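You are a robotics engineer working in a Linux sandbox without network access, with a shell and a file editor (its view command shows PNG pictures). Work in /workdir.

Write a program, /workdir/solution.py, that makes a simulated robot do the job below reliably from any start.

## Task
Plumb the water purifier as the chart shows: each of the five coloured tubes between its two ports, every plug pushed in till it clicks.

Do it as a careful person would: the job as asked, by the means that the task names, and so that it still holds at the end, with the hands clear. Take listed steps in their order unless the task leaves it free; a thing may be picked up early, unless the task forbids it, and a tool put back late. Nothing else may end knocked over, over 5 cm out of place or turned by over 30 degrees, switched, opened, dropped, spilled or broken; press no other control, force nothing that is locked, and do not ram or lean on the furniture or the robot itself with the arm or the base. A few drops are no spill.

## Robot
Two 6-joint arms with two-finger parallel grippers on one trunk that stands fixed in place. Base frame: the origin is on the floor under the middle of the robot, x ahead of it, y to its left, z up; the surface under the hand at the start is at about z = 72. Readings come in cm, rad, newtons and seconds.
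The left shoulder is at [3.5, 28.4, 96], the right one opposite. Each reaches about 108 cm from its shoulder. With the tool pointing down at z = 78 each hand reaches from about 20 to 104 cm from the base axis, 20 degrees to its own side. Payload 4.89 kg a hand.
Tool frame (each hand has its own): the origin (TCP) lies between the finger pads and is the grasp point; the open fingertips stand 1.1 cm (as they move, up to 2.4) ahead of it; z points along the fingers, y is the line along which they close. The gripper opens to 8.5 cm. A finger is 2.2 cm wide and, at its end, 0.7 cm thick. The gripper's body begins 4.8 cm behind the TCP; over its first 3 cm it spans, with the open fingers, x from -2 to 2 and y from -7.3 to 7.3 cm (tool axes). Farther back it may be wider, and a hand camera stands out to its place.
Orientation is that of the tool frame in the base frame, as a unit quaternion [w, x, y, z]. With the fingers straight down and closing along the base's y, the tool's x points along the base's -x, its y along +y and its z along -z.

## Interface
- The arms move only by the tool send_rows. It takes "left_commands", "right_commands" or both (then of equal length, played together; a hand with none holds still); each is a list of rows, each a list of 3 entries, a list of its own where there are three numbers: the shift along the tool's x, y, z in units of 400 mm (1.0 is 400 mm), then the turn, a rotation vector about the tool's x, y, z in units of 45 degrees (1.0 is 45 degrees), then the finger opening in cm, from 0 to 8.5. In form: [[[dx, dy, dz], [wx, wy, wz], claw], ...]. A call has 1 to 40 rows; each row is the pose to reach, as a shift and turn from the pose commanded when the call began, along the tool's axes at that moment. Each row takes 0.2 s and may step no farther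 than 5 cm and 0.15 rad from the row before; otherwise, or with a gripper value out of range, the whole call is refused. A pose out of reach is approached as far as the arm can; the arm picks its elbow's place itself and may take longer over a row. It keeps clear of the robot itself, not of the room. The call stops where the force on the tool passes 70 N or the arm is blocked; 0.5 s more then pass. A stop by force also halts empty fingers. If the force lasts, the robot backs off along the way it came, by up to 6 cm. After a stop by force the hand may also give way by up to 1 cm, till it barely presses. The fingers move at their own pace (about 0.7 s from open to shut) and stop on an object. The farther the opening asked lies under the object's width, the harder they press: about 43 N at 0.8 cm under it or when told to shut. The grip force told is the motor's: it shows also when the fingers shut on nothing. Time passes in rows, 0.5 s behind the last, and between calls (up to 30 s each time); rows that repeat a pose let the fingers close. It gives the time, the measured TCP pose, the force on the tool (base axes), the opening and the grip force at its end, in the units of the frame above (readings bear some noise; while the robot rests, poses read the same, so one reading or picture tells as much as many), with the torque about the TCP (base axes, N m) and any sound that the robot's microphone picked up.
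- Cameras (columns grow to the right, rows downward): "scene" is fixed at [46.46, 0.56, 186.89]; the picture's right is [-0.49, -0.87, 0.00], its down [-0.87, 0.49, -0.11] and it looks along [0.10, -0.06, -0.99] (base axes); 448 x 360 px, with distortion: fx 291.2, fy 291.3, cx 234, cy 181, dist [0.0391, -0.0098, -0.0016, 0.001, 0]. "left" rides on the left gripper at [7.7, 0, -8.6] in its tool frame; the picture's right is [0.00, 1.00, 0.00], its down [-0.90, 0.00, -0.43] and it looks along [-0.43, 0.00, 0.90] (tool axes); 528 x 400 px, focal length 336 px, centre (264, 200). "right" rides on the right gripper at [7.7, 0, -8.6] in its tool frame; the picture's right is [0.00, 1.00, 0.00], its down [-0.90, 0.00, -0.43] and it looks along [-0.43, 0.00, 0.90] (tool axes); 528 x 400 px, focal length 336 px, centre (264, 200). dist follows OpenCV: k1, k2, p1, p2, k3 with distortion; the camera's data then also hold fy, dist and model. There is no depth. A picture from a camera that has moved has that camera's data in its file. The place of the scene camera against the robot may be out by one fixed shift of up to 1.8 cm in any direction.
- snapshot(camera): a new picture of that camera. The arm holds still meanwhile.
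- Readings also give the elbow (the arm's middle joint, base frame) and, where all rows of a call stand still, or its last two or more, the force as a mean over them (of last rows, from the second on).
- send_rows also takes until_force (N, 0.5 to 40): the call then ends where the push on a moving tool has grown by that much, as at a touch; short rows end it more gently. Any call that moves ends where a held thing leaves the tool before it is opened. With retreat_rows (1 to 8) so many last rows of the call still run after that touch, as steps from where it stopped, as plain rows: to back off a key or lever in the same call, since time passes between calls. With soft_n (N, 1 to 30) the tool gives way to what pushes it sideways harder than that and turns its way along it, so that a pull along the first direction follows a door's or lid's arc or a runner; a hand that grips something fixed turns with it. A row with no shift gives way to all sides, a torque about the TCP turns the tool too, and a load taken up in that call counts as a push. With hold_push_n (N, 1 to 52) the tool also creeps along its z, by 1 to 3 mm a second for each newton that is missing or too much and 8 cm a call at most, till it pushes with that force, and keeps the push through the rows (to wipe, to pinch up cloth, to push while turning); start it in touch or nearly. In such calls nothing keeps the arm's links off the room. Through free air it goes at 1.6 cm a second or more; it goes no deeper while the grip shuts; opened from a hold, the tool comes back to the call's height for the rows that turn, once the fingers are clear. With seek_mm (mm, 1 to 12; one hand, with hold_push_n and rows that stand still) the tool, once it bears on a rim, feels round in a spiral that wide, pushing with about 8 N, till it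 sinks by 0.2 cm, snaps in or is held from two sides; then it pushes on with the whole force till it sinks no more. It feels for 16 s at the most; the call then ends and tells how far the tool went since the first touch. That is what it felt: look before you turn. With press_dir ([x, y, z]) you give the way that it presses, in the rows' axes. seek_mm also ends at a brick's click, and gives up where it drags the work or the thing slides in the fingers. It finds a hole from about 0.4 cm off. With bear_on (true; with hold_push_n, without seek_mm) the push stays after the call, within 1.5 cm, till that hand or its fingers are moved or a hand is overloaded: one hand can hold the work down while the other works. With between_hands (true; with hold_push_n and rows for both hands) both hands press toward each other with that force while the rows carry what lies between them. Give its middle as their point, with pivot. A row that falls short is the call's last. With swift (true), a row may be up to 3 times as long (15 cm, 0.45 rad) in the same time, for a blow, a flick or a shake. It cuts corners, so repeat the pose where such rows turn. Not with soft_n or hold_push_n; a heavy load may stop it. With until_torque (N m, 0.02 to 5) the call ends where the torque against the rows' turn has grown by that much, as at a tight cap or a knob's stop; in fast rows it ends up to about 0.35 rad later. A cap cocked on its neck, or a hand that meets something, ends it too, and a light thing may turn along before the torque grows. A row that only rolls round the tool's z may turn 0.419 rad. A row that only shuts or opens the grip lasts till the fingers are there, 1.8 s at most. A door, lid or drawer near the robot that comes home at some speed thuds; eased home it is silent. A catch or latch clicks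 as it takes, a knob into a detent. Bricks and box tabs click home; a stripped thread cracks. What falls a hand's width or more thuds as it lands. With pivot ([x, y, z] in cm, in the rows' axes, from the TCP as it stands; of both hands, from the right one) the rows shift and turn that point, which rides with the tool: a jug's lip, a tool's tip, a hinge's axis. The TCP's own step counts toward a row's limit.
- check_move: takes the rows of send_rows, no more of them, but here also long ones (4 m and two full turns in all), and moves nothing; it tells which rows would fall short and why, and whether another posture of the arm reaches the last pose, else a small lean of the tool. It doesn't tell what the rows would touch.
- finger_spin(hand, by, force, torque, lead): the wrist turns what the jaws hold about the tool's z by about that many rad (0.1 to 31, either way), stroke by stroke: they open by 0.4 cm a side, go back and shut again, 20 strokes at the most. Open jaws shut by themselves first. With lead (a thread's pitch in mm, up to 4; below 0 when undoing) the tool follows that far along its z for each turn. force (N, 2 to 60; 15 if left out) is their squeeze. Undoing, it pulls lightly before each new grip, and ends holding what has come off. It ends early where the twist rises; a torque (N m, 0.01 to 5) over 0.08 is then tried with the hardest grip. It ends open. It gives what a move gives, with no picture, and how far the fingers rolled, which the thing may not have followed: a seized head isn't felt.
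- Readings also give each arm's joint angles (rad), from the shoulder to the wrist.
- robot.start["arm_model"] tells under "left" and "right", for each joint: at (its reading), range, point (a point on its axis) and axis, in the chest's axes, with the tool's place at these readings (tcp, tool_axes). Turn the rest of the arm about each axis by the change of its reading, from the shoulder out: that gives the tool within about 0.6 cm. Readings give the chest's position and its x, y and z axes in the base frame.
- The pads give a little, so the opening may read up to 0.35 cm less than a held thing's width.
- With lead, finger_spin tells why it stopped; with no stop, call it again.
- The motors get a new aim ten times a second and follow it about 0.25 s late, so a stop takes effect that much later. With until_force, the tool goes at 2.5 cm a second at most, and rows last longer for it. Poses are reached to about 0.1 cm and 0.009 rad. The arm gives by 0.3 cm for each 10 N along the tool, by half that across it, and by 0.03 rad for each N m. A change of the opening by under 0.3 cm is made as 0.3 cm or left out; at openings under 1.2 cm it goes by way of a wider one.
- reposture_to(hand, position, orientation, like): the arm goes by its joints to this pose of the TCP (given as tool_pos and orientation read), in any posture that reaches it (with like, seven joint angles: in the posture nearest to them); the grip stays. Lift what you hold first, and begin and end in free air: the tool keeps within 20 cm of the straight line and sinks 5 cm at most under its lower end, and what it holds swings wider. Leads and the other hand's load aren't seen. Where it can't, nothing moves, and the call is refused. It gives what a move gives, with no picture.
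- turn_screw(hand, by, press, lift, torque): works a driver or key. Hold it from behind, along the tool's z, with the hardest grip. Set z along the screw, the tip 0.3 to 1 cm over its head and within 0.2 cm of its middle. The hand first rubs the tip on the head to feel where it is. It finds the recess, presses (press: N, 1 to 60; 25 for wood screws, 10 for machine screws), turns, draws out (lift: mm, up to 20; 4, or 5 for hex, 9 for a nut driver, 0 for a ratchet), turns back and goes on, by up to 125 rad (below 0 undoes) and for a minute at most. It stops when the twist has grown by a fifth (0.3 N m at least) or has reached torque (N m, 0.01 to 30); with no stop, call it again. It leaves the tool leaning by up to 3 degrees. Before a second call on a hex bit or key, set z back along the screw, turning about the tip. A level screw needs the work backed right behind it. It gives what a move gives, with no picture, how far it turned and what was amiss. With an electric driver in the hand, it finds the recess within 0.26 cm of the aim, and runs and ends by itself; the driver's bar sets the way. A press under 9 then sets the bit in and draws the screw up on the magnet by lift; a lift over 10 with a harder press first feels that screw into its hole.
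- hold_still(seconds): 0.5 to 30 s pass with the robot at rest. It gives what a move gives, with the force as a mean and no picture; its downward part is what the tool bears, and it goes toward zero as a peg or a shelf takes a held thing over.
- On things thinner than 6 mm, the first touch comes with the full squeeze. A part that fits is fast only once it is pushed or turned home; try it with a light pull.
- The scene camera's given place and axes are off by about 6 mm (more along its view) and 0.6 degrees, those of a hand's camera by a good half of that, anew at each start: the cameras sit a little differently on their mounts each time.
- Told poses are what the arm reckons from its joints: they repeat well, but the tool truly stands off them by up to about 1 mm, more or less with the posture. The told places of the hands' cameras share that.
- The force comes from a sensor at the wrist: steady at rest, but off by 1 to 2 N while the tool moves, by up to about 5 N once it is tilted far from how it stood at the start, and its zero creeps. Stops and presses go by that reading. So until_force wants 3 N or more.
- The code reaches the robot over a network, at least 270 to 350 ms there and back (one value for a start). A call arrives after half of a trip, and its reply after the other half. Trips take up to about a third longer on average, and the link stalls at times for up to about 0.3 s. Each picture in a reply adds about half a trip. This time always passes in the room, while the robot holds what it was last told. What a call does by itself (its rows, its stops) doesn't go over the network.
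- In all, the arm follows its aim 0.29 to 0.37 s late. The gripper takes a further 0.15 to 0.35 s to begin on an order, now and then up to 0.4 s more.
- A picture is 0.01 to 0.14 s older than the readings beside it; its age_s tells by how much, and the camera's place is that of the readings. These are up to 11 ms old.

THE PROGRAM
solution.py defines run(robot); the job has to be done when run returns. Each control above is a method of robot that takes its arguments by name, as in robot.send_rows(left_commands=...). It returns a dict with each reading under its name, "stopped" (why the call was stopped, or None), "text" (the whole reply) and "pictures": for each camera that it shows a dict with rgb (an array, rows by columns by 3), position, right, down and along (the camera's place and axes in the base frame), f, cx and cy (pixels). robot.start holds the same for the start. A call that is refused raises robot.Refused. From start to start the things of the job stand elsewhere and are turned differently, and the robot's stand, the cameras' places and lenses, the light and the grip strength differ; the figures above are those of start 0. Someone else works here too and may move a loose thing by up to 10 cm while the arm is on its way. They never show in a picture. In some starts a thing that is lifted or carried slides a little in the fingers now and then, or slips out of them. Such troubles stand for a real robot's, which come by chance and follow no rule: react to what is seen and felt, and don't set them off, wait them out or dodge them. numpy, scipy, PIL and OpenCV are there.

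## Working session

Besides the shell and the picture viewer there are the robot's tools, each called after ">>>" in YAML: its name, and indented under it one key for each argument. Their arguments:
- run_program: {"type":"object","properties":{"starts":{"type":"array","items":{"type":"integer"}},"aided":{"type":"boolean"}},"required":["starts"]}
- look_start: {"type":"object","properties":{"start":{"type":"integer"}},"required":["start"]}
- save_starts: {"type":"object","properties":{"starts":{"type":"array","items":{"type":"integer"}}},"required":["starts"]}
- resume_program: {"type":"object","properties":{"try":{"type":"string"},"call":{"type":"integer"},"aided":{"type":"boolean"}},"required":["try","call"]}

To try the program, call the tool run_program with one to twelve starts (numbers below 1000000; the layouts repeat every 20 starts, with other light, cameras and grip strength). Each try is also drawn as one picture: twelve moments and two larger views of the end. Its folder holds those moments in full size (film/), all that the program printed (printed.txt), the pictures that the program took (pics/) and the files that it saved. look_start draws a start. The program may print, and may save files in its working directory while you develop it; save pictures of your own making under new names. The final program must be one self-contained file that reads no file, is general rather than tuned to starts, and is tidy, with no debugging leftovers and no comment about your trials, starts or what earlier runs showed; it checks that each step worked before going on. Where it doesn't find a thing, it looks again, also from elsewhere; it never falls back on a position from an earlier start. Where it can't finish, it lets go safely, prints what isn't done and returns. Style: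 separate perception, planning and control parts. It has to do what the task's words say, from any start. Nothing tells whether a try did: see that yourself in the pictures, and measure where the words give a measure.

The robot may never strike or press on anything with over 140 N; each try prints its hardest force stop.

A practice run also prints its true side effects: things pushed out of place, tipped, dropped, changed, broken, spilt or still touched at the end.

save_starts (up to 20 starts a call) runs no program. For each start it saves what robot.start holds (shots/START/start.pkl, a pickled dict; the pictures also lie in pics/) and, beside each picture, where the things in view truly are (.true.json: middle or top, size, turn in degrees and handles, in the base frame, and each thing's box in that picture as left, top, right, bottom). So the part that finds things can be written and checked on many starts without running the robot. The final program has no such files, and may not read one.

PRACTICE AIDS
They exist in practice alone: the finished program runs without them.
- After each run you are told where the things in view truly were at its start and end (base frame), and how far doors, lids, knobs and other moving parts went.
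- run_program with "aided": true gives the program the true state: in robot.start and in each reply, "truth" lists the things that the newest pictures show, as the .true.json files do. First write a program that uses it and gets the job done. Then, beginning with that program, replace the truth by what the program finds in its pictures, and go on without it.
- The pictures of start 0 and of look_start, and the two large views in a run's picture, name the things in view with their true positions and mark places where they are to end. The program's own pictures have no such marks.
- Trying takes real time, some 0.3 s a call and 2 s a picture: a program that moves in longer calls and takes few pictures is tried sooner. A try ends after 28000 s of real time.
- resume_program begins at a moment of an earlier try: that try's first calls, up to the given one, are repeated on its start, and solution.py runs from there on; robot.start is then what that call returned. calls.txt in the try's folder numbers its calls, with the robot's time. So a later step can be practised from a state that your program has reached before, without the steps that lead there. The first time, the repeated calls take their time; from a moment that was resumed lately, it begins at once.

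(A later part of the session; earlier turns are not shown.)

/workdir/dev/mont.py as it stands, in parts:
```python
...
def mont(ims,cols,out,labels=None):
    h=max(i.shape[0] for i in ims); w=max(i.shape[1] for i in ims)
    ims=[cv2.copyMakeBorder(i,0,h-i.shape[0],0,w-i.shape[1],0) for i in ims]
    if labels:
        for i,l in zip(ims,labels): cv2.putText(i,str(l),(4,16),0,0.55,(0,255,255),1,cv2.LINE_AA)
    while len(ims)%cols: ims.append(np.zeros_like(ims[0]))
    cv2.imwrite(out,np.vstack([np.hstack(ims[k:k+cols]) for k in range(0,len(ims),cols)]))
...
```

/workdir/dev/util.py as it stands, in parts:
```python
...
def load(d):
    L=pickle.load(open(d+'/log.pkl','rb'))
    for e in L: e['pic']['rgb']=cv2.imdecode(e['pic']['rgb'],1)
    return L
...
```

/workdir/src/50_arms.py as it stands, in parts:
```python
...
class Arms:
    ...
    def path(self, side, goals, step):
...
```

```bash
cd /workdir && ls -R src dev | head -50 && cat src/00_head.py src/10_view.py
```

```text
dev:
aided.py
base.py
col.py
e1.py
e2.py
e3.py
e5.py
e6.py
g1.py
g2.py
hook.py
mont.py
ov.py
t_ports.py
util.py

src:
00_head.py
10_view.py
30_reach.py
50_arms.py
"""Plumb the water purifier: five coloured tubes, each between the two ports that the chart names.

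Lengths are in cm, angles in rad, forces in N; places are in the robot's base frame.
"""
from dataclasses import dataclass, field, replace

import cv2
import numpy as np
from scipy import ndimage
from scipy.optimize import least_squares
from scipy.spatial.transform import Rotation

# ======================================================================================
# The job and the shapes of its parts
# ======================================================================================

CHART = {
    "red": ("VALVE OUT", "SEDIMENT IN"),
    "yellow": ("SEDIMENT OUT", "CARBON IN"),
    "green": ("CARBON OUT", "PUMP IN"),
    "white": ("PUMP OUT", "MEMBRANE IN"),
    "blue": ("MEMBRANE OUT", "TANK IN"),
}
# How far each port lies to the left of the purifier's middle, along its row of modules.
PORTS = {
    "VALVE OUT": 33.0, "CARBON IN": 22.4, "CARBON OUT": 17.2, "SEDIMENT IN": 9.2,
    "SEDIMENT OUT": 4.0, "PUMP IN": -4.0, "PUMP OUT": -9.2, "TANK IN": -19.8,
    "MEMBRANE IN": -30.4, "MEMBRANE OUT": -35.6,
}
COUNTER_Z = 72.0        # roughly; the ports' height gives it exactly
PORT_HEIGHT = 4.45      # above the counter
RING_RADIUS, HOLE_RADIUS = 0.85, 0.36

# A plug, along its axis from its middle: a cone, the body, then the stem that enters the port.
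PLUG_BACK, BODY_BACK, BODY_FRONT, PLUG_TIP = -2.25, -1.45, 0.75, 2.25
BODY_RADIUS, CONE_RADIUS, STEM_RADIUS, TUBE_RADIUS = 0.75, 0.45, 0.3, 0.32

# The gripper, in its tool frame.
FINGER_TIP, FINGER_HALF_WIDTH, FINGER_THICKNESS = 2.4, 1.1, 0.7
MAX_ROWS = 40
SIDES = {"left": 1.0, "right": -1.0}
UP = np.array([0.0, 0.0, 1.0])


def unit(v):
    return v / np.linalg.norm(v, axis=-1, keepdims=True)


def heading(yaw, pitch=0.0):
    return np.array([np.cos(yaw) * np.cos(pitch), np.sin(yaw) * np.cos(pitch), np.sin(pitch)])


def wrap(angle):
    return (angle + np.pi) % (2 * np.pi) - np.pi


@dataclass(frozen=True)
class Pose:
    """A tool pose. The fingers point down, leaning by `tilt` toward `yaw`; the camera is behind."""
    at: np.ndarray
    yaw: float = 0.0
    tilt: float = 0.0

    @property
    def axes(self):
        return Rotation.from_euler("ZY", [self.yaw, np.pi - self.tilt]).as_matrix()

    def shifted(self, by):
        return replace(self, at=self.at + by)

    def toward(self, other, share):
        return Pose(self.at + share * (other.at - self.at), self.yaw + share * (other.yaw - self.yaw),
                    self.tilt + share * (other.tilt - self.tilt))


@dataclass
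class Purifier:
    """The purifier's frame: origin on the counter under the middle of the ports, x into them."""
    origin: np.ndarray
    yaw: float

    @property
    def axes(self):
        return Rotation.from_euler("Z", self.yaw).as_matrix()

    def to_base(self, local):
        return self.origin + np.asarray(local) @ self.axes.T

    def to_local(self, points):
        return (np.asarray(points) - self.origin) @ self.axes

    def port(self, name):
        return self.to_base([0.0, PORTS[name], PORT_HEIGHT])


@dataclass
class Plug:
    colour: str
    at: np.ndarray
    yaw: float
    pitch: float = 0.0
    score: float = 0.0

    @property
    def axis(self):
        return heading(self.yaw, self.pitch)

    def point(self, along):
        return self.at + along * self.axis


# ======================================================================================
# Perception
# ======================================================================================

class View:
    """A hand camera's picture, with the camera's place corrected for the error of its mount."""

    def __init__(self, side, picture, mount_error=np.zeros(6)):
        self.side = side
        self.rgb = white_balanced(picture["rgb"])
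        self.focal = picture["f"]
        self.centre = np.array([picture["cx"], picture["cy"]]) - 0.5
        self.told_at = np.array(picture["position"], float)
        self.told_axes = np.array([picture["right"], picture["down"], picture["along"]], float).T
        self.correct(mount_error)

    def correct(self, mount_error):
        self.at = self.told_at + self.told_axes @ mount_error[:3]
        self.axes = self.told_axes @ Rotation.from_rotvec(mount_error[3:]).as_matrix()

    def project(self, points):
        local = (points - self.at) @ self.axes
        return self.centre + self.focal * local[..., :2] / np.maximum(local[..., 2:], 0.1)

    def ray(self, pixels):
        flat = (np.asarray(pixels, float) - self.centre) / self.focal
        return flat @ self.axes[:, :2].T + self.axes[:, 2]

    def on_plane(self, pixels, point, normal):
        rays = self.ray(pixels)
        return self.at + rays * ((point - self.at) @ normal / (rays @ normal))[..., None]

    def shows(self, points, margin=0):
        pixels = self.project(points)
        return np.all((pixels >= margin) & (pixels <= np.array(self.rgb.shape[1::-1]) - 1 - margin), axis=-1)

    def sample(self, image, points):
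        return sample_pixels(image, self.project(points))


def sample_pixels(image, pixels):
    return cv2.remap(image, pixels.astype(np.float32), None, cv2.INTER_LINEAR, borderMode=cv2.BORDER_REPLICATE)


def white_balanced(rgb):
    """Scale the picture so that the steel and the walls, which fill most of it, are a grey of 0.4."""
    image = rgb.astype(np.float32) + 1
    pixels = cv2.blur(image, (5, 5))[::4, ::4].reshape(-1, 3)
    level = pixels.mean(axis=1, keepdims=True)
    grey = (np.ptp(pixels, axis=1) < 0.3 * level[:, 0]) & (level[:, 0] > 0.4 * np.percentile(level, 80))
    if grey.sum() < 50:
        grey[:] = True
    return image * (0.4 / (np.median((pixels / level)[grey], axis=0) * np.median(level[grey]))).astype(np.float32)


def blueness(rgb):
    return (rgb[..., 2] - rgb[..., 0]) / (rgb.mean(axis=-1) + 0.05)


def ring_candidates(view):
    """Where blue blobs of a port's size would lie if they were ports."""
    mask = blueness(cv2.GaussianBlur(view.rgb, (0, 0), 0.8)) > 0.3
    _, _, stats, centres = cv2.connectedComponentsWithStats(ndimage.binary_fill_holes(mask).astype(np.uint8))
    places = view.on_plane(centres[1:], (COUNTER_Z + PORT_HEIGHT) * UP, UP)
    depths = (places - view.at) @ view.axes[:, 2]
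    widths = stats[1:, cv2.CC_STAT_WIDTH] * depths / view.focal
    heights = stats[1:, cv2.CC_STAT_HEIGHT] * depths / view.focal
    return places[(widths > 1.1) & (widths < 2.6) & (heights > 0.4) & (heights < 2.2)]


def find_purifier(views):
    """Fit the row of ports to the blue rings in the views; None unless one fit stands out."""
    rings = np.vstack([ring_candidates(view) for view in views])[:, :2]
    offsets = np.array(list(PORTS.values()))
    fits = []
    for yaw in np.radians(np.arange(-15, 15.1, 1.0)):
        row = offsets[:, None] * heading(yaw + np.pi / 2)[:2]
        for middle in (rings[:, None] - row).reshape(-1, 2):
            gaps = np.linalg.norm(middle + row[:, None] - rings, axis=2).min(axis=1)
            fits.append((np.sum(np.clip(1 - (gaps / 1.5) ** 2, 0, 1)), yaw, middle))
    if not fits:
        return None
    score, yaw, middle = max(fits, key=lambda fit: fit[0])
    rival = max([fit[0] for fit in fits if np.linalg.norm(fit[2] - middle) > 4], default=0)
    if score < 5.5 or score - rival < 1:
        return None
    return Purifier(np.array([*middle, COUNTER_Z]), yaw)


def find_port(view, purifier, name, search=1.2):
    """The pixel at the middle of a port's ring, if it shows within `search` of where it should."""
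    step, reach = 0.05, 1.1
    port = purifier.port(name)
    if not view.shows(port, margin=18):
        return None
    ticks = np.arange(-round((reach + search) / step), round((reach + search) / step) + 1) * step
    across, upward = np.meshgrid(ticks, ticks)
    face = port + across[..., None] * purifier.axes[:, 1] + upward[..., None] * UP
    patch = cv2.GaussianBlur(view.sample(view.rgb, face), (0, 0), 1.0)
    inner = slice(round(search / step), -round(search / step))
    radius = np.hypot(across, upward)[inner, inner]
    ring = cv2.GaussianBlur(((radius > HOLE_RADIUS) & (radius < RING_RADIUS)).astype(np.float32), (0, 0), 2.0)
    match = cv2.matchTemplate(patch[..., 2] - patch[..., 0], ring, cv2.TM_CCOEFF_NORMED)
    row, col = np.unravel_index(np.argmax(match), match.shape)
    if match[row, col] < 0.8 or min(row, col) == 0 or max(row, col) == len(match) - 1:
        return None
    across = (col + peak_offset(match[row, col - 1:col + 2])) * step - search
    upward = (row + peak_offset(match[row - 1:row + 2, col])) * step - search
    return view.project(port + across * purifier.axes[:, 1] + upward * UP)


def peak_offset(three):
    return 0.5 * (three[0] - three[2]) / min(three[0] - 2 * three[1] + three[2], -1e-9)


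def calibrate(views, rough):
    """Solve for the purifier's place and both cameras' mount errors from the ports in many views."""
    sightings = []
    for view in views:
        found = {name: find_port(view, rough, name) for name in PORTS}
        found = {name: pixel for name, pixel in found.items() if pixel is not None}
        if found:
            sightings.append((view, np.array([[0, PORTS[name], PORT_HEIGHT] for name in found]),
                              np.array(list(found.values()))))
    if any(sum(view.side == side for view, _, _ in sightings) < 4 for side in SIDES):
        return None

    def unpack(x):
        return Purifier(x[:3], x[3]), dict(zip(SIDES, x[4:].reshape(2, 6)))

    def misfit(x):
        purifier, mounts = unpack(x)
        errors = [x[4:] / np.tile([0.6, 0.6, 0.6, 0.012, 0.012, 0.012], 2)]
        for view, ports, pixels in sightings:
            view.correct(mounts[view.side])
            errors.append((view.project(purifier.to_base(ports)) - pixels).ravel())
        return np.concatenate(errors)

    fit = least_squares(misfit, np.r_[rough.origin, rough.yaw, np.zeros(12)], loss="soft_l1", x_scale="jac")
    return unpack(fit.x) if np.median(np.abs(misfit(fit.x))) < 1.5 else None
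```

```bash
cd /workdir && cat src/30_reach.py src/50_arms.py dev/aided.py dev/hook.py dev/util.py dev/mont.py
```

```text
# ======================================================================================
# Planning
# ======================================================================================

class Reach:
    """What one arm can reach, from the lengths of its links."""

    def __init__(self, start, side):
        model = start["arm_model"][side]
        points, axes = np.array(model["point"]), np.array(model["axis"])
        tool_z = np.array(model["tool_axes"])[:, 2]
        self.base = start["chest position"] + np.array(start["chest axes"]).T @ points[0]
        self.hand = (np.array(model["tcp"]) - points[5]) @ tool_z
        wrist = model["tcp"] - self.hand * tool_z
        self.offset = (wrist - points[0]) @ axes[1]
        self.wrist_link = np.linalg.norm(np.cross(wrist - points[4], axes[4]))
        self.length = sum(np.linalg.norm(np.cross(points[b] - points[a], axes[1])) for a, b in ((1, 3), (3, 4)))
        self.roll_limit = model["range"][6][1]

    def slack(self, pose):
        """How far the pose lies within reach (cm); below zero where it is not reached."""
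        tool_z = pose.axes[:, 2]
        wrist = pose.at - self.hand * tool_z - self.base
        distance = np.hypot(*wrist[:2])
        if distance < 28:
            return -1.0
        swing = np.arctan2(wrist[1], wrist[0]) - np.arcsin(self.offset / distance)
        if abs(pose.yaw - swing) > self.roll_limit - 0.15:
            return -1.0
        normal = heading(swing + np.pi / 2)
        forearm_end = wrist - self.offset * normal - self.wrist_link * unit(np.cross(tool_z, normal))
        return self.length - np.linalg.norm(forearm_end)


# ======================================================================================
# Control
# ======================================================================================

class Arms:
    """Moves the two hands between poses and keeps their latest readings."""

    def __init__(self, robot):
        self.robot = robot
        self.reply = robot.start
        self.opening = {side: 8.5 for side in SIDES}
        self.mounts = {side: np.zeros(6) for side in SIDES}
        self.poses, self.aims = {}, {}
        for side in SIDES:
            self.poses[side] = Pose(np.zeros(3))
            self.resume_from_reading(side)

    def measured(self, side):
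        w, x, y, z = self.reply[f"{side}_orientation"]
        return np.array(self.reply[f"{side}_tool_pos"], float), Rotation.from_quat([x, y, z, w]).as_matrix()

    def force(self, side):
        return np.array(self.reply[f"{side}_wrist_force"], float)

    def width(self, side):
        return self.reply[f"{side}_grip_width"]

    def resume_from_reading(self, side):
        at, axes = self.aims[side] = self.measured(side)
        known = self.poses[side].yaw
        yaw = known + wrap(np.arctan2(-axes[0, 1], axes[1, 1]) - known)
        self.poses[side] = Pose(at, yaw, np.arcsin(axes[:, 2] @ heading(yaw)))

    def row(self, side, pose):
        at, axes = self.aims[side]
        turn = Rotation.from_matrix(axes.T @ pose.axes).as_rotvec()
        return [(axes.T @ (pose.at - at) / 40).tolist(), (turn / (np.pi / 4)).tolist(), float(self.opening[side])]

    def follow(self, paths, **options):
        """Play one list of poses for each hand named; False if the robot stopped early."""
        count = max(len(path) for path in paths.values())
        for first in range(0, count, MAX_ROWS):
            parts = {side: (path + path[-1:] * count)[first:min(first + MAX_ROWS, count)] for side, path in paths.items()}
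            rows = {f"{side}_commands": [self.row(side, pose) for pose in part] for side, part in parts.items()}
            self.reply = self.robot.send_rows(**rows, **options)
            if self.reply["stopped"]:
                for side in paths:
                    self.resume_from_reading(side)
                return False
            for side, part in parts.items():
                self.poses[side] = part[-1]
                self.aims[side] = part[-1].at, part[-1].axes
        for side in paths:
            self.trim_aim(side)
        return True

    def trim_aim(self, side):
        """Rows count from the robot's own aim; in free air the readings keep ours from drifting off it."""
        if np.linalg.norm(self.force(side)) < 3.5:
            (at, axes), (read_at, read_axes) = self.aims[side], self.measured(side)
            turn = Rotation.from_matrix(axes.T @ read_axes).as_rotvec()
            self.aims[side] = at + 0.35 * (read_at - at), axes @ Rotation.from_rotvec(0.35 * turn).as_matrix()

    def path(self, side, goals, step):
        poses, last = [], self.poses[side]
        for goal in goals:
            turn = np.hypot(goal.yaw - last.yaw, goal.tilt - last.tilt)
            count = int(np.ceil(max(np.linalg.norm(goal.at - last.at) / step, turn / 0.12, 1)))
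            poses += [last.toward(goal, (k + 1) / count) for k in range(count)]
            last = goal
        return poses + [last]

    def move(self, side, *goals, step=4.0, **options):
        return self.follow({side: self.path(side, goals, step)}, **options)

    def move_both(self, goals):
        return self.follow({side: self.path(side, [goal], 4.0) for side, goal in goals.items()})

    def grip(self, side, opening):
        self.opening[side] = opening
        self.follow({side: [self.poses[side]]})

    def look(self, side):
        return View(side, self.robot.snapshot(camera=side)["pictures"][side], self.mounts[side])


def pinch_depth(tilt): return FINGER_TIP - (BODY_RADIUS - 0.08 - FINGER_HALF_WIDTH * np.sin(tilt)) / np.cos(tilt)
def pose_for(point, yaw, tilt):
    p = Pose(point, yaw, tilt); return p.shifted(-pinch_depth(tilt) * p.axes[:, 2])
GRIP_AT = -0.8
class Job:
    def __init__(self, robot):
        self.robot = robot; self.arms = Arms(robot); self.reach = {s: Reach(robot.start, s) for s in SIDES}
    def survey(self):
        A = self.arms
        A.move_both({s: Pose(np.array([50, 22 * k, 98.]), 0, 0.4) for s, k in SIDES.items()})
        views = [A.look(s) for s in SIDES]
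        p = find_purifier(views); dbg(p)
        for (x, y, z, yaw, tilt) in [(-16, 22, 18, 0, .6), (-9, 24, 15, .55, .3), (-9, 24, 15, -.55, .3), (-8, 20, 14, 0, 0), (-9, 20, 12, 0, .65)]:
            A.move_both({s: Pose(p.to_base([x, y * k, z]), yaw * k, tilt) for s, k in SIDES.items()})
            views += [A.look(s) for s in SIDES]
        self.purifier, A.mounts = calibrate(views, p); dbg(self.purifier, A.mounts)
    def overview(self):
        A = self.arms
        A.opening = {s: 8.5 for s in SIDES}
        A.move_both({s: Pose(self.purifier.to_base([-28, 24 * k, 27]), 0, 0.) for s, k in SIDES.items()})
        [A.look(s) for s in SIDES]
    def truth(self):
        self.robot.snapshot(camera='scene')
        T = self.robot.truth; out = []
        for t in T:
            if 'plug' in t['name']:
                c = t['name'].split()[0]; at = np.array(t['centre']); yaw = np.radians(t['yaw'] + 90)
                tube = [x for x in T if x['name'] == c + ' tube']
                if tube:
                    co = np.array(tube[0]['corners']); e = co[np.argmin(abs(np.linalg.norm(co - at, axis=1) - 2.2))]
                    if abs(np.linalg.norm(e - at) - 2.2) < 0.5 and (at - e) @ heading(yaw) < 0: yaw += np.pi
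                out.append(Plug(c, at, wrap(yaw)))
        return out
    def do(self, colour, free):
        A, P = self.arms, self.purifier
        plugs = [p for p in self.truth() if p.colour == colour and p.at[2] < 75.5]
        opts = []
        for pl in plugs:
            for name in free:
                for side in SIDES:
                    for tilt in (0.17, 0.26, 0.35):
                        g = pose_for(np.r_[pl.point(GRIP_AT)[:2], max(pl.at[2], P.origin[2] + .75)], pl.yaw, tilt)
                        e = pose_for(P.port(name) + (GRIP_AT - BODY_FRONT) * P.axes[:, 0], P.yaw, tilt)
                        sl = min(self.reach[side].slack(g), self.reach[side].slack(g.shifted(7 * UP)), self.reach[side].slack(e))
                        other = [q for q in free if q != name]; op = [q for q in plugs if q is not pl]
                        cost = np.linalg.norm(g.at - e.at) + 30 * tilt - min(sl, 12) + (100 if sl < 1.5 else 0)
                        if other and op and (PORTS[name] - PORTS[other[0]]) * (pl.at[1] - op[0].at[1]) < 0: cost += 40
                        if other and op: cost -= 2 * abs(P.port(name)[1] - op[0].at[1]) * 0
                        opts.append((cost, sl, pl, name, side, g, e))
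        if not opts: dbg('no plug', colour); return
        cost, sl, pl, name, side, g, e = min(opts, key=lambda o: o[0])
        dbg(colour, name, side, 'slack %.1f' % sl, 'tilt', g.tilt, pl.at, 'yaw %.0f' % np.degrees(pl.yaw))
        if sl < 0.5: return
        o = 'left' if side == 'right' else 'right'
        A.opening[side] = 4.0
        A.move_both({side: g.shifted(12 * UP), o: Pose(np.array([45, 52 * SIDES[o], 100.]))})
        A.move(side, g.shifted(6 * UP)); A.look(side)
        A.opening[side] = 2.4
        A.move(side, g.shifted(1.5 * UP)); A.look(side)
        ok = A.move(side, g, step=0.5, until_force=8); A.look(side)
        A.grip(side, 0); dbg('   grip', ok, A.width(side), A.reply[side + '_grip_force'], A.force(side), A.measured(side)[0] - g.at)
        A.look(side)
        up = A.poses[side].shifted(6 * UP); ax = P.axes[:, 0]
        pre = e.shifted(-3.0 * ax)
        far = pre.shifted(-4 * ax + 2.3 * UP)
        if P.to_local(up.at)[0] > -6: up2 = up.shifted((-6 - P.to_local(up.at)[0]) * ax)
        else: up2 = up
        A.move(side, up, step=2); A.look(side)
        A.move(side, up2, far, pre, step=2.5)
        v = A.look(side); px = find_port(v, P, name)
        T = min([q for q in self.truth() if q.colour == colour], key=lambda q: np.linalg.norm(q.at - pre.at))
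        at, ax3 = A.measured(side)
        want = P.port(name) - 3.75 * ax
        dbg('   pre', 'port px err', None if px is None else px - v.project(P.port(name)), 'plug err', T.at - want, 'yaw %.0f' % np.degrees(T.yaw), 'pose err', at - pre.at, A.width(side), A.force(side))
        if np.linalg.norm(T.at - want) > 2: dbg('   LOST'); A.grip(side, 3); A.move(side, pre.shifted(12 * UP - 3 * ax)); return
        if np.linalg.norm(T.at - want) > 0.25: e = e.shifted(want - T.at)
        A.move(side, e.shifted(-1.6 * ax), step=0.7)
        log = []; done = False
        for k in range(9):
            A.move(side, e.shifted((-0.7 + 0.3 * k) * ax), step=0.3)
            log.append('%.2f:%.0f' % ((A.measured(side)[0] - e.at) @ ax, -A.force(side) @ ax))
            if 'snap' in (A.reply.get('heard') or ''): done = True; break
            if -A.force(side) @ ax > 35: break
        dbg('   push', done, ' '.join(log), A.force(side))
        here = replace(e, at=A.measured(side)[0])
        A.move(side, here); A.grip(side, 2.6); A.look(side)
        A.move(side, here.shifted(5 * UP - 1.5 * ax), step=1.5); A.look(side)
        A.move(side, here.shifted(14 * UP - 6 * ax))
        if done: free.remove(name)


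# ---- dev hooks
import pickle as _pk, time as _tm, traceback as _tb
np.set_printoptions(precision=2, suppress=True, linewidth=200)
class _Spy:
    def __init__(s, robot):
        s.r = robot; s.start = robot.start; s.Refused = robot.Refused; s.log = []; s.n = 0; s.truth = robot.start.get('truth'); s.last = robot.start; s.t = 0
    def __getattr__(s, name):
        f = getattr(s.r, name)
        def call(**kw):
            r = f(**kw); s.n += 1
            s.truth = r.get('truth', s.truth)
            if 'left_tool_pos' in r: s.last = r; s.t = r['time_s']
            if name == 'snapshot':
                c = kw['camera']; p = dict(r['pictures'][c]); p['rgb'] = cv2.imencode('.png', p['rgb'])[1]
                import sys
                fr = sys._getframe(1); names = []
                while fr: names.append(fr.f_code.co_name); fr = fr.f_back
                s.log.append(dict(n=s.n, side=c, pic=p, truth=r.get('truth'), tag=[x for x in names[:5] if x not in ('look', '<listcomp>', '<dictcomp>')][:3], last={k: v for k, v in s.last.items() if k not in ('text', 'truth', 'pictures', 'arm_model')}, mounts=dict(_JOB[0].arms.mounts) if _JOB else None, purifier=(lambda q: q and (q.origin, q.yaw))(getattr(_JOB[0], 'purifier', None)) if _JOB else None))
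            if r.get('stopped') and 'as much as was asked' not in r['stopped']: dbg('STOP', r['stopped'][:200])
            if r.get('heard') and r['heard'] != 'snap': dbg('heard', r['heard'])
            for k in r:
                if 'short' in k: dbg(k, r[k])
            return r
        return call
_JOB = []; _SPY = []
_DBG = open('dbg.txt', 'w')
def dbg(*a): print(f'[{_SPY[0].n} {_SPY[0].t:.0f}s]', *a, file=_DBG, flush=True)
_run = run
_init = Job.__init__
def _i(self, *a, **k):
    _init(self, *a, **k); _JOB.append(self)
Job.__init__ = _i
def run(robot):
    s = _Spy(robot); _SPY.append(s); t = _tm.time()
    try: _run(s)
    finally:
        _pk.dump(s.log, open('log.pkl', 'wb')); print('real %.0f s, cpu %.0f s' % (_tm.time() - t, _tm.process_time()))
import pickle,glob,sys,os
import numpy as np,cv2
sys.path.insert(0,'/workdir/dev')
from mont import mont
def load(d):
    L=pickle.load(open(d+'/log.pkl','rb'))
    for e in L: e['pic']['rgb']=cv2.imdecode(e['pic']['rgb'],1)
    return L
def topdown(views,P,res=0.12,x0=-36,x1=4,y0=-52,y1=52):
    xs=np.arange(x1,x0,-res); ys=np.arange(y1,y0,-res)
    Y,X=np.meshgrid(ys,xs); pts=P.to_base(np.dstack([X,Y,0*X+0.5]))
    out=np.zeros(X.shape+(3,),np.float32); best=np.full(X.shape,1e9)
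    for v in views:
        px=v.project(pts); d=np.linalg.norm(pts-v.at,axis=2)+1e9*~v.shows(pts)+1e3*((px[...,1]>250)&(abs(px[...,0]-260)>105))
        m=d<best; out[m]=v.sample(v.rgb,pts)[m]; best=np.minimum(best,d)
    return np.clip(out[...,::-1]*270,0,255).astype(np.uint8)
import sys,cv2,numpy as np
def mont(ims,cols,out,labels=None):
    h=max(i.shape[0] for i in ims); w=max(i.shape[1] for i in ims)
    ims=[cv2.copyMakeBorder(i,0,h-i.shape[0],0,w-i.shape[1],0) for i in ims]
    if labels:
        for i,l in zip(ims,labels): cv2.putText(i,str(l),(4,16),0,0.55,(0,255,255),1,cv2.LINE_AA)
    while len(ims)%cols: ims.append(np.zeros_like(ims[0]))
    cv2.imwrite(out,np.vstack([np.hstack(ims[k:k+cols]) for k in range(0,len(ims),cols)]))
if __name__=='__main__':
    fs=sys.argv[3:]
    mont([cv2.imread(f) for f in fs],int(sys.argv[2]),sys.argv[1],[f.split('/')[-1][:-4] for f in fs])
```

```bash
cd /workdir && cat dev/ov.py dev/e6.py; ls runs; ls v | head -80; tail -c 2500 solution.py | head -5; grep -n "mosaic" -r dev | head
```

```text
import sys; sys.path.insert(0,'dev')
from util import *
exec(open('src/00_head.py').read()+open('src/10_view.py').read())
ims=[];lab=[]
for d in sys.argv[2:]:
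    L=load(d)
    O=[e for e in L if 'mosaic' in e['tag']][:4]
    P=Purifier(*O[0]['purifier'])
    ims.append(topdown([View(e['side'],e['pic'],e['mounts'][e['side']]) for e in O],P,0.1,x0=-36,x1=0,y0=-46,y1=46)); lab.append(d)
mont(ims,2,sys.argv[1],lab)
def run(robot):
    A = Arms(robot)
    def scene(): robot.snapshot(camera='scene')
    def T(c): return [(t['centre'], t.get('yaw', -90) + 90, t.get('tilt')) for t in robot.truth if c in t['name'] and 'plug' in t['name']]
    def take_plug(side, at, yaw):
        pl = Plug('', np.array(at), np.radians(yaw))
        g = pose_for(pl.point(GRIP_AT), pl.yaw, 0.17)
        A.opening[side] = 2.4
        A.move(side, g.shifted(10 * UP), g.shifted(2 * UP)); A.move(side, g, step=1); A.grip(side, 0)
        return g
    def take_tube(side, at, yaw):
        g = Pose(np.array([*at, 74.47]), np.radians(yaw), 0)
        A.opening[side] = 3.5
        A.move(side, g.shifted(10 * UP), g.shifted(2 * UP)); A.move(side, g, step=1); A.grip(side, 0); dbg('tube', A.width(side))
        return g
    if robot.start['pictures']['scene']['position'][1] < -50:
        A.move_both({'left': Pose(np.array([45, 50, 105.]))})
        g = take_plug('right', [63.3, -42.4, 72.75], 6)
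        for h in (8, 16, 26):
            A.move('right', g.shifted(h * UP), step=2); scene(); dbg(h, T('white'))
        A.move('right', g.shifted([-5, -3, 14]), step=2); scene(); dbg(T('white'))
        A.move('right', g.shifted([-5, -12, 0.2]), step=2); A.grip('right', 2.5); A.move('right', A.poses['right'].shifted(15 * UP)); scene(); dbg(T('white'))
        co = np.array([t for t in robot.truth if t['name'] == 'yellow tube'][0]['corners']); dbg(co)
        g = take_tube('right', [52.4, -18.4], -90)
        for h in (8, 16, 24):
            A.move('right', g.shifted(h * UP), step=2); scene(); dbg(h, T('yellow'))
        A.move('right', g.shifted([-15, -8, 14]), step=2); scene(); dbg(T('yellow'))
        A.move('right', g.shifted([-21, -8, 0.2]), step=2); A.grip('right', 2.5); A.move('right', A.poses['right'].shifted(15 * UP)); scene(); dbg(T('yellow'))
    else:
        A.move_both({'right': Pose(np.array([50, -22, 92.]), np.radians(90), 0.6), 'left': Pose(np.array([55, 25, 100.]))})
        g = take_plug('left', [67.5, 11.7, 72.8], 35)
        for h in (6, 12, 18, 26, 34):
            A.move('left', g.shifted([-h / 3, h / 5, h]), step=2); scene(); A.look('right'); dbg(h, T('red'), T('blue'))
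        A.move('left', g.shifted([-18, 10, 14]), g.shifted([-18, 0, 0.2]), step=2); A.grip('left', 2.5); A.move('left', A.poses['left'].shifted([0, 20, 20])); scene(); dbg(T('red'), T('blue'))
002_start0
003_start0
004_start0
005_start0
006_start0
007_start0
007_start1
008_start0
008_start1
008_start10
008_start13
008_start16
008_start17
008_start18
008_start19
008_start2
008_start3
008_start6
008_start8
009_start0
009_start4
m.png
m2.png
rest.png
scene0.png
scene12.png
scene16.png
scene4.png
scene8.png
.radians(90), 0.6), 'left': Pose(np.array([55, 25, 100.]))})
        g = take_plug('left', [67.5, 11.7, 72.8], 35)
        for h in (6, 12, 18, 26, 34):
            A.move('left', g.shifted([-h / 3, h / 5, h]), step=2); scene(); A.look('right'); dbg(h, T('red'), T('blue'))
        A.move('left', g.shifted([-18, 10, 14]), g.shifted([-18, 0, 0.2]), step=2); A.grip('left', 2.5); A.move('left', A.poses['left'].shifted([0, 20, 20])); scene(); dbg(T('red'), T('blue'))
dev/ov.py:7:    O=[e for e in L if 'mosaic' in e['tag']][:4]
dev/col.py:8:        if 'mosaic' not in e['tag']: continue
dev/e5.py:3:    def mosaic():
dev/e5.py:7:    mosaic()
```

View /workdir/start0/pics/000_scene.png

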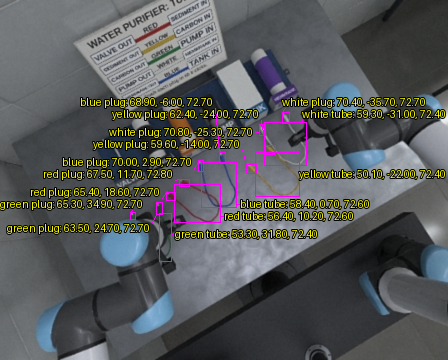

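```bash
cd /workdir && cat dev/e5.py && python3 dev/ov.py v/m.png runs/008_start0 runs/008_start6 runs/008_start16 runs/008_start17 runs/008_start19 runs/008_start2
```

```text
def run(robot):
    J = Job(robot); J.survey(); A, P = J.arms, J.purifier
    def mosaic():
        for (x, y, z, t) in [(-26, 38, 22, 0), (-26, 14, 22, 0), (-24, 22, 38, 0)]:
            A.move_both({s: Pose(P.to_base([x, y * k, z]), 0, t) for s, k in SIDES.items()})
            [A.look(s) for s in SIDES]
    mosaic()
```

View /workdir/v/m.png

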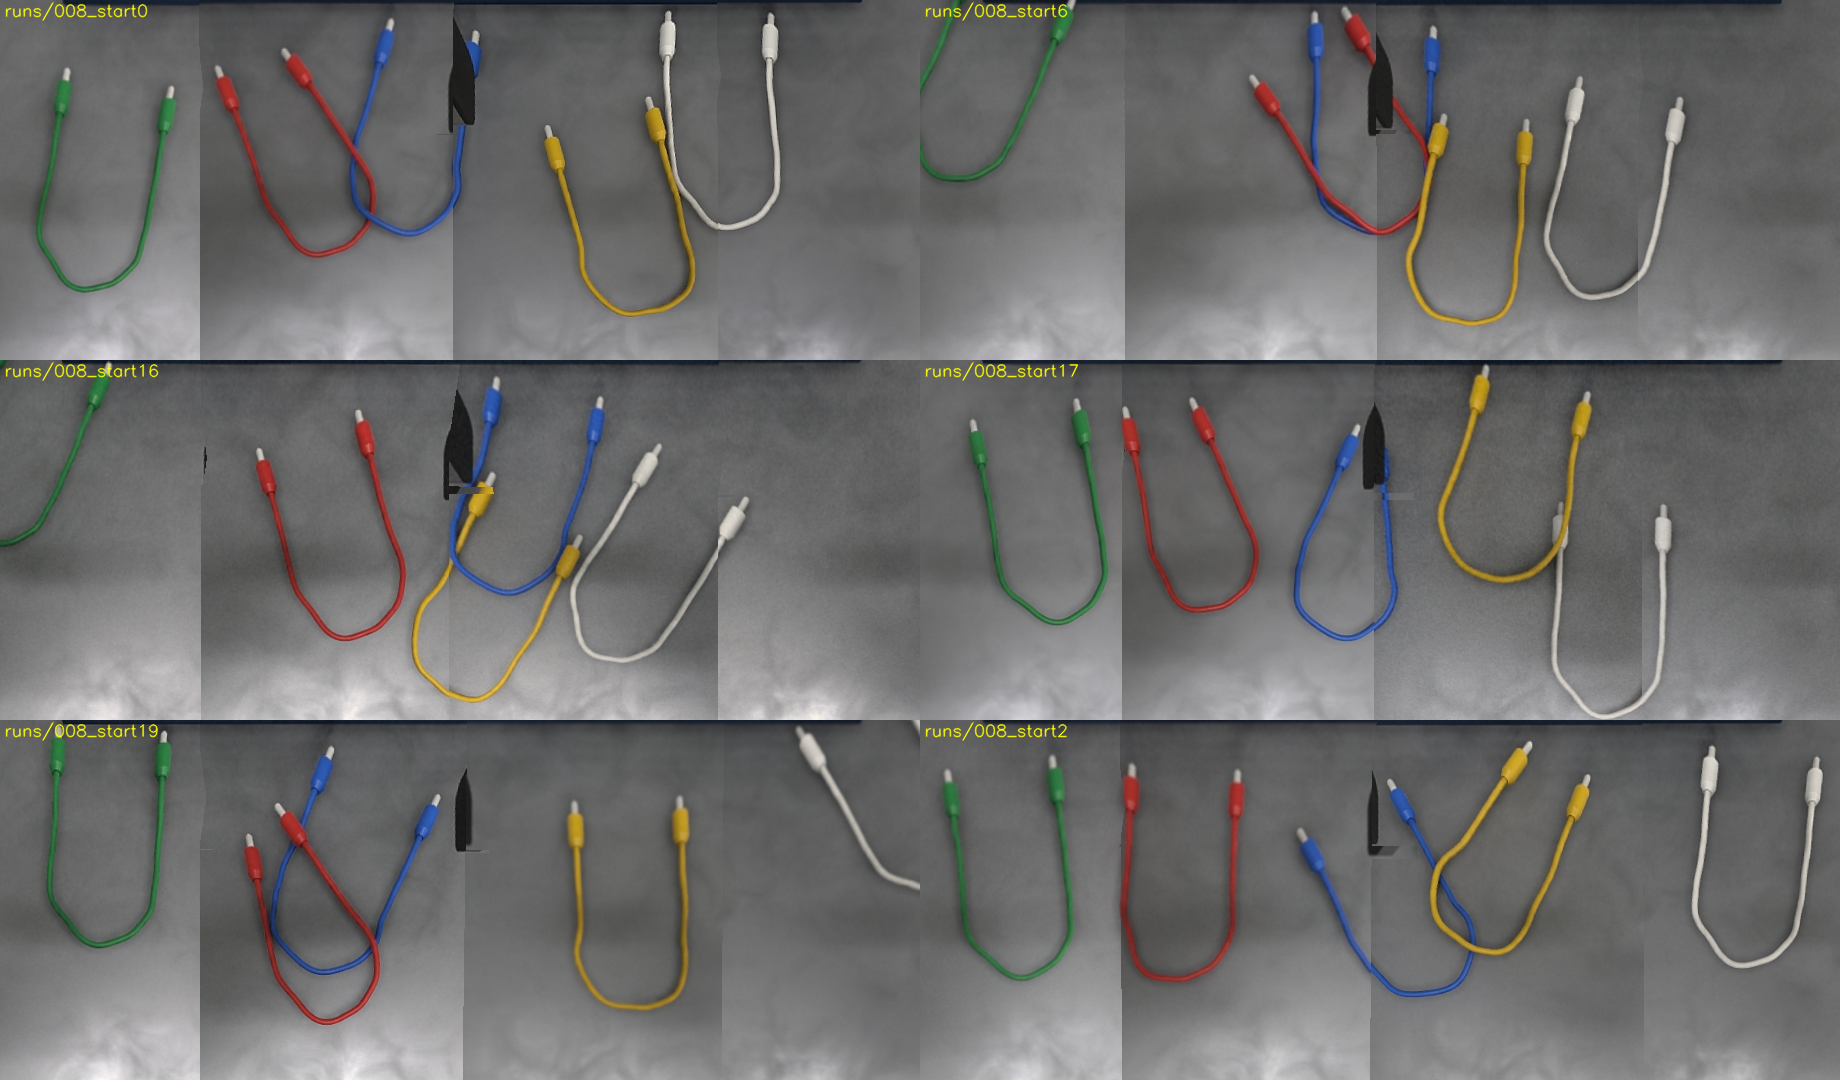

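```bash
cd /workdir && cat > /tmp/a.py <<'E'
import sys; sys.path.insert(0,'dev')
from util import *
import json,glob,collections
names=collections.Counter()
for f in glob.glob('shots/*/pics/*scene*.true.json'):
    T=json.load(open(f))
    T=T if isinstance(T,list) else T.get('things',T)
    for t in T: names[t['name']]+=1
print(names)
L=load('runs/007_start1')
E=[e for e in L if e['side']!='scene' and 'do' in e['tag']]
print(len(E),[ (e['n'],e['side']) for e in E[:20]])
mont([e['pic']['rgb'][...,::-1].copy() for e in E[:8]]+[E[-8+k]['pic']['rgb'][...,::-1].copy() for k in (0,3,5,6)],4,'v/m.png')
E
python3 /tmp/a.py
```

```text
Counter({'red plug': 40, 'yellow plug': 40, 'green plug': 40, 'white plug': 40, 'blue plug': 40, 'red tube': 20, 'yellow tube': 20, 'green tube': 20, 'white tube': 20, 'blue tube': 20})
84 [(25, 'right'), (27, 'right'), (29, 'right'), (31, 'right'), (33, 'right'), (35, 'right'), (45, 'right'), (47, 'right'), (55, 'right'), (57, 'right'), (59, 'right'), (61, 'right'), (63, 'right'), (65, 'right'), (75, 'right'), (77, 'right'), (85, 'left'), (87, 'left'), (89, 'left'), (91, 'left')]
```

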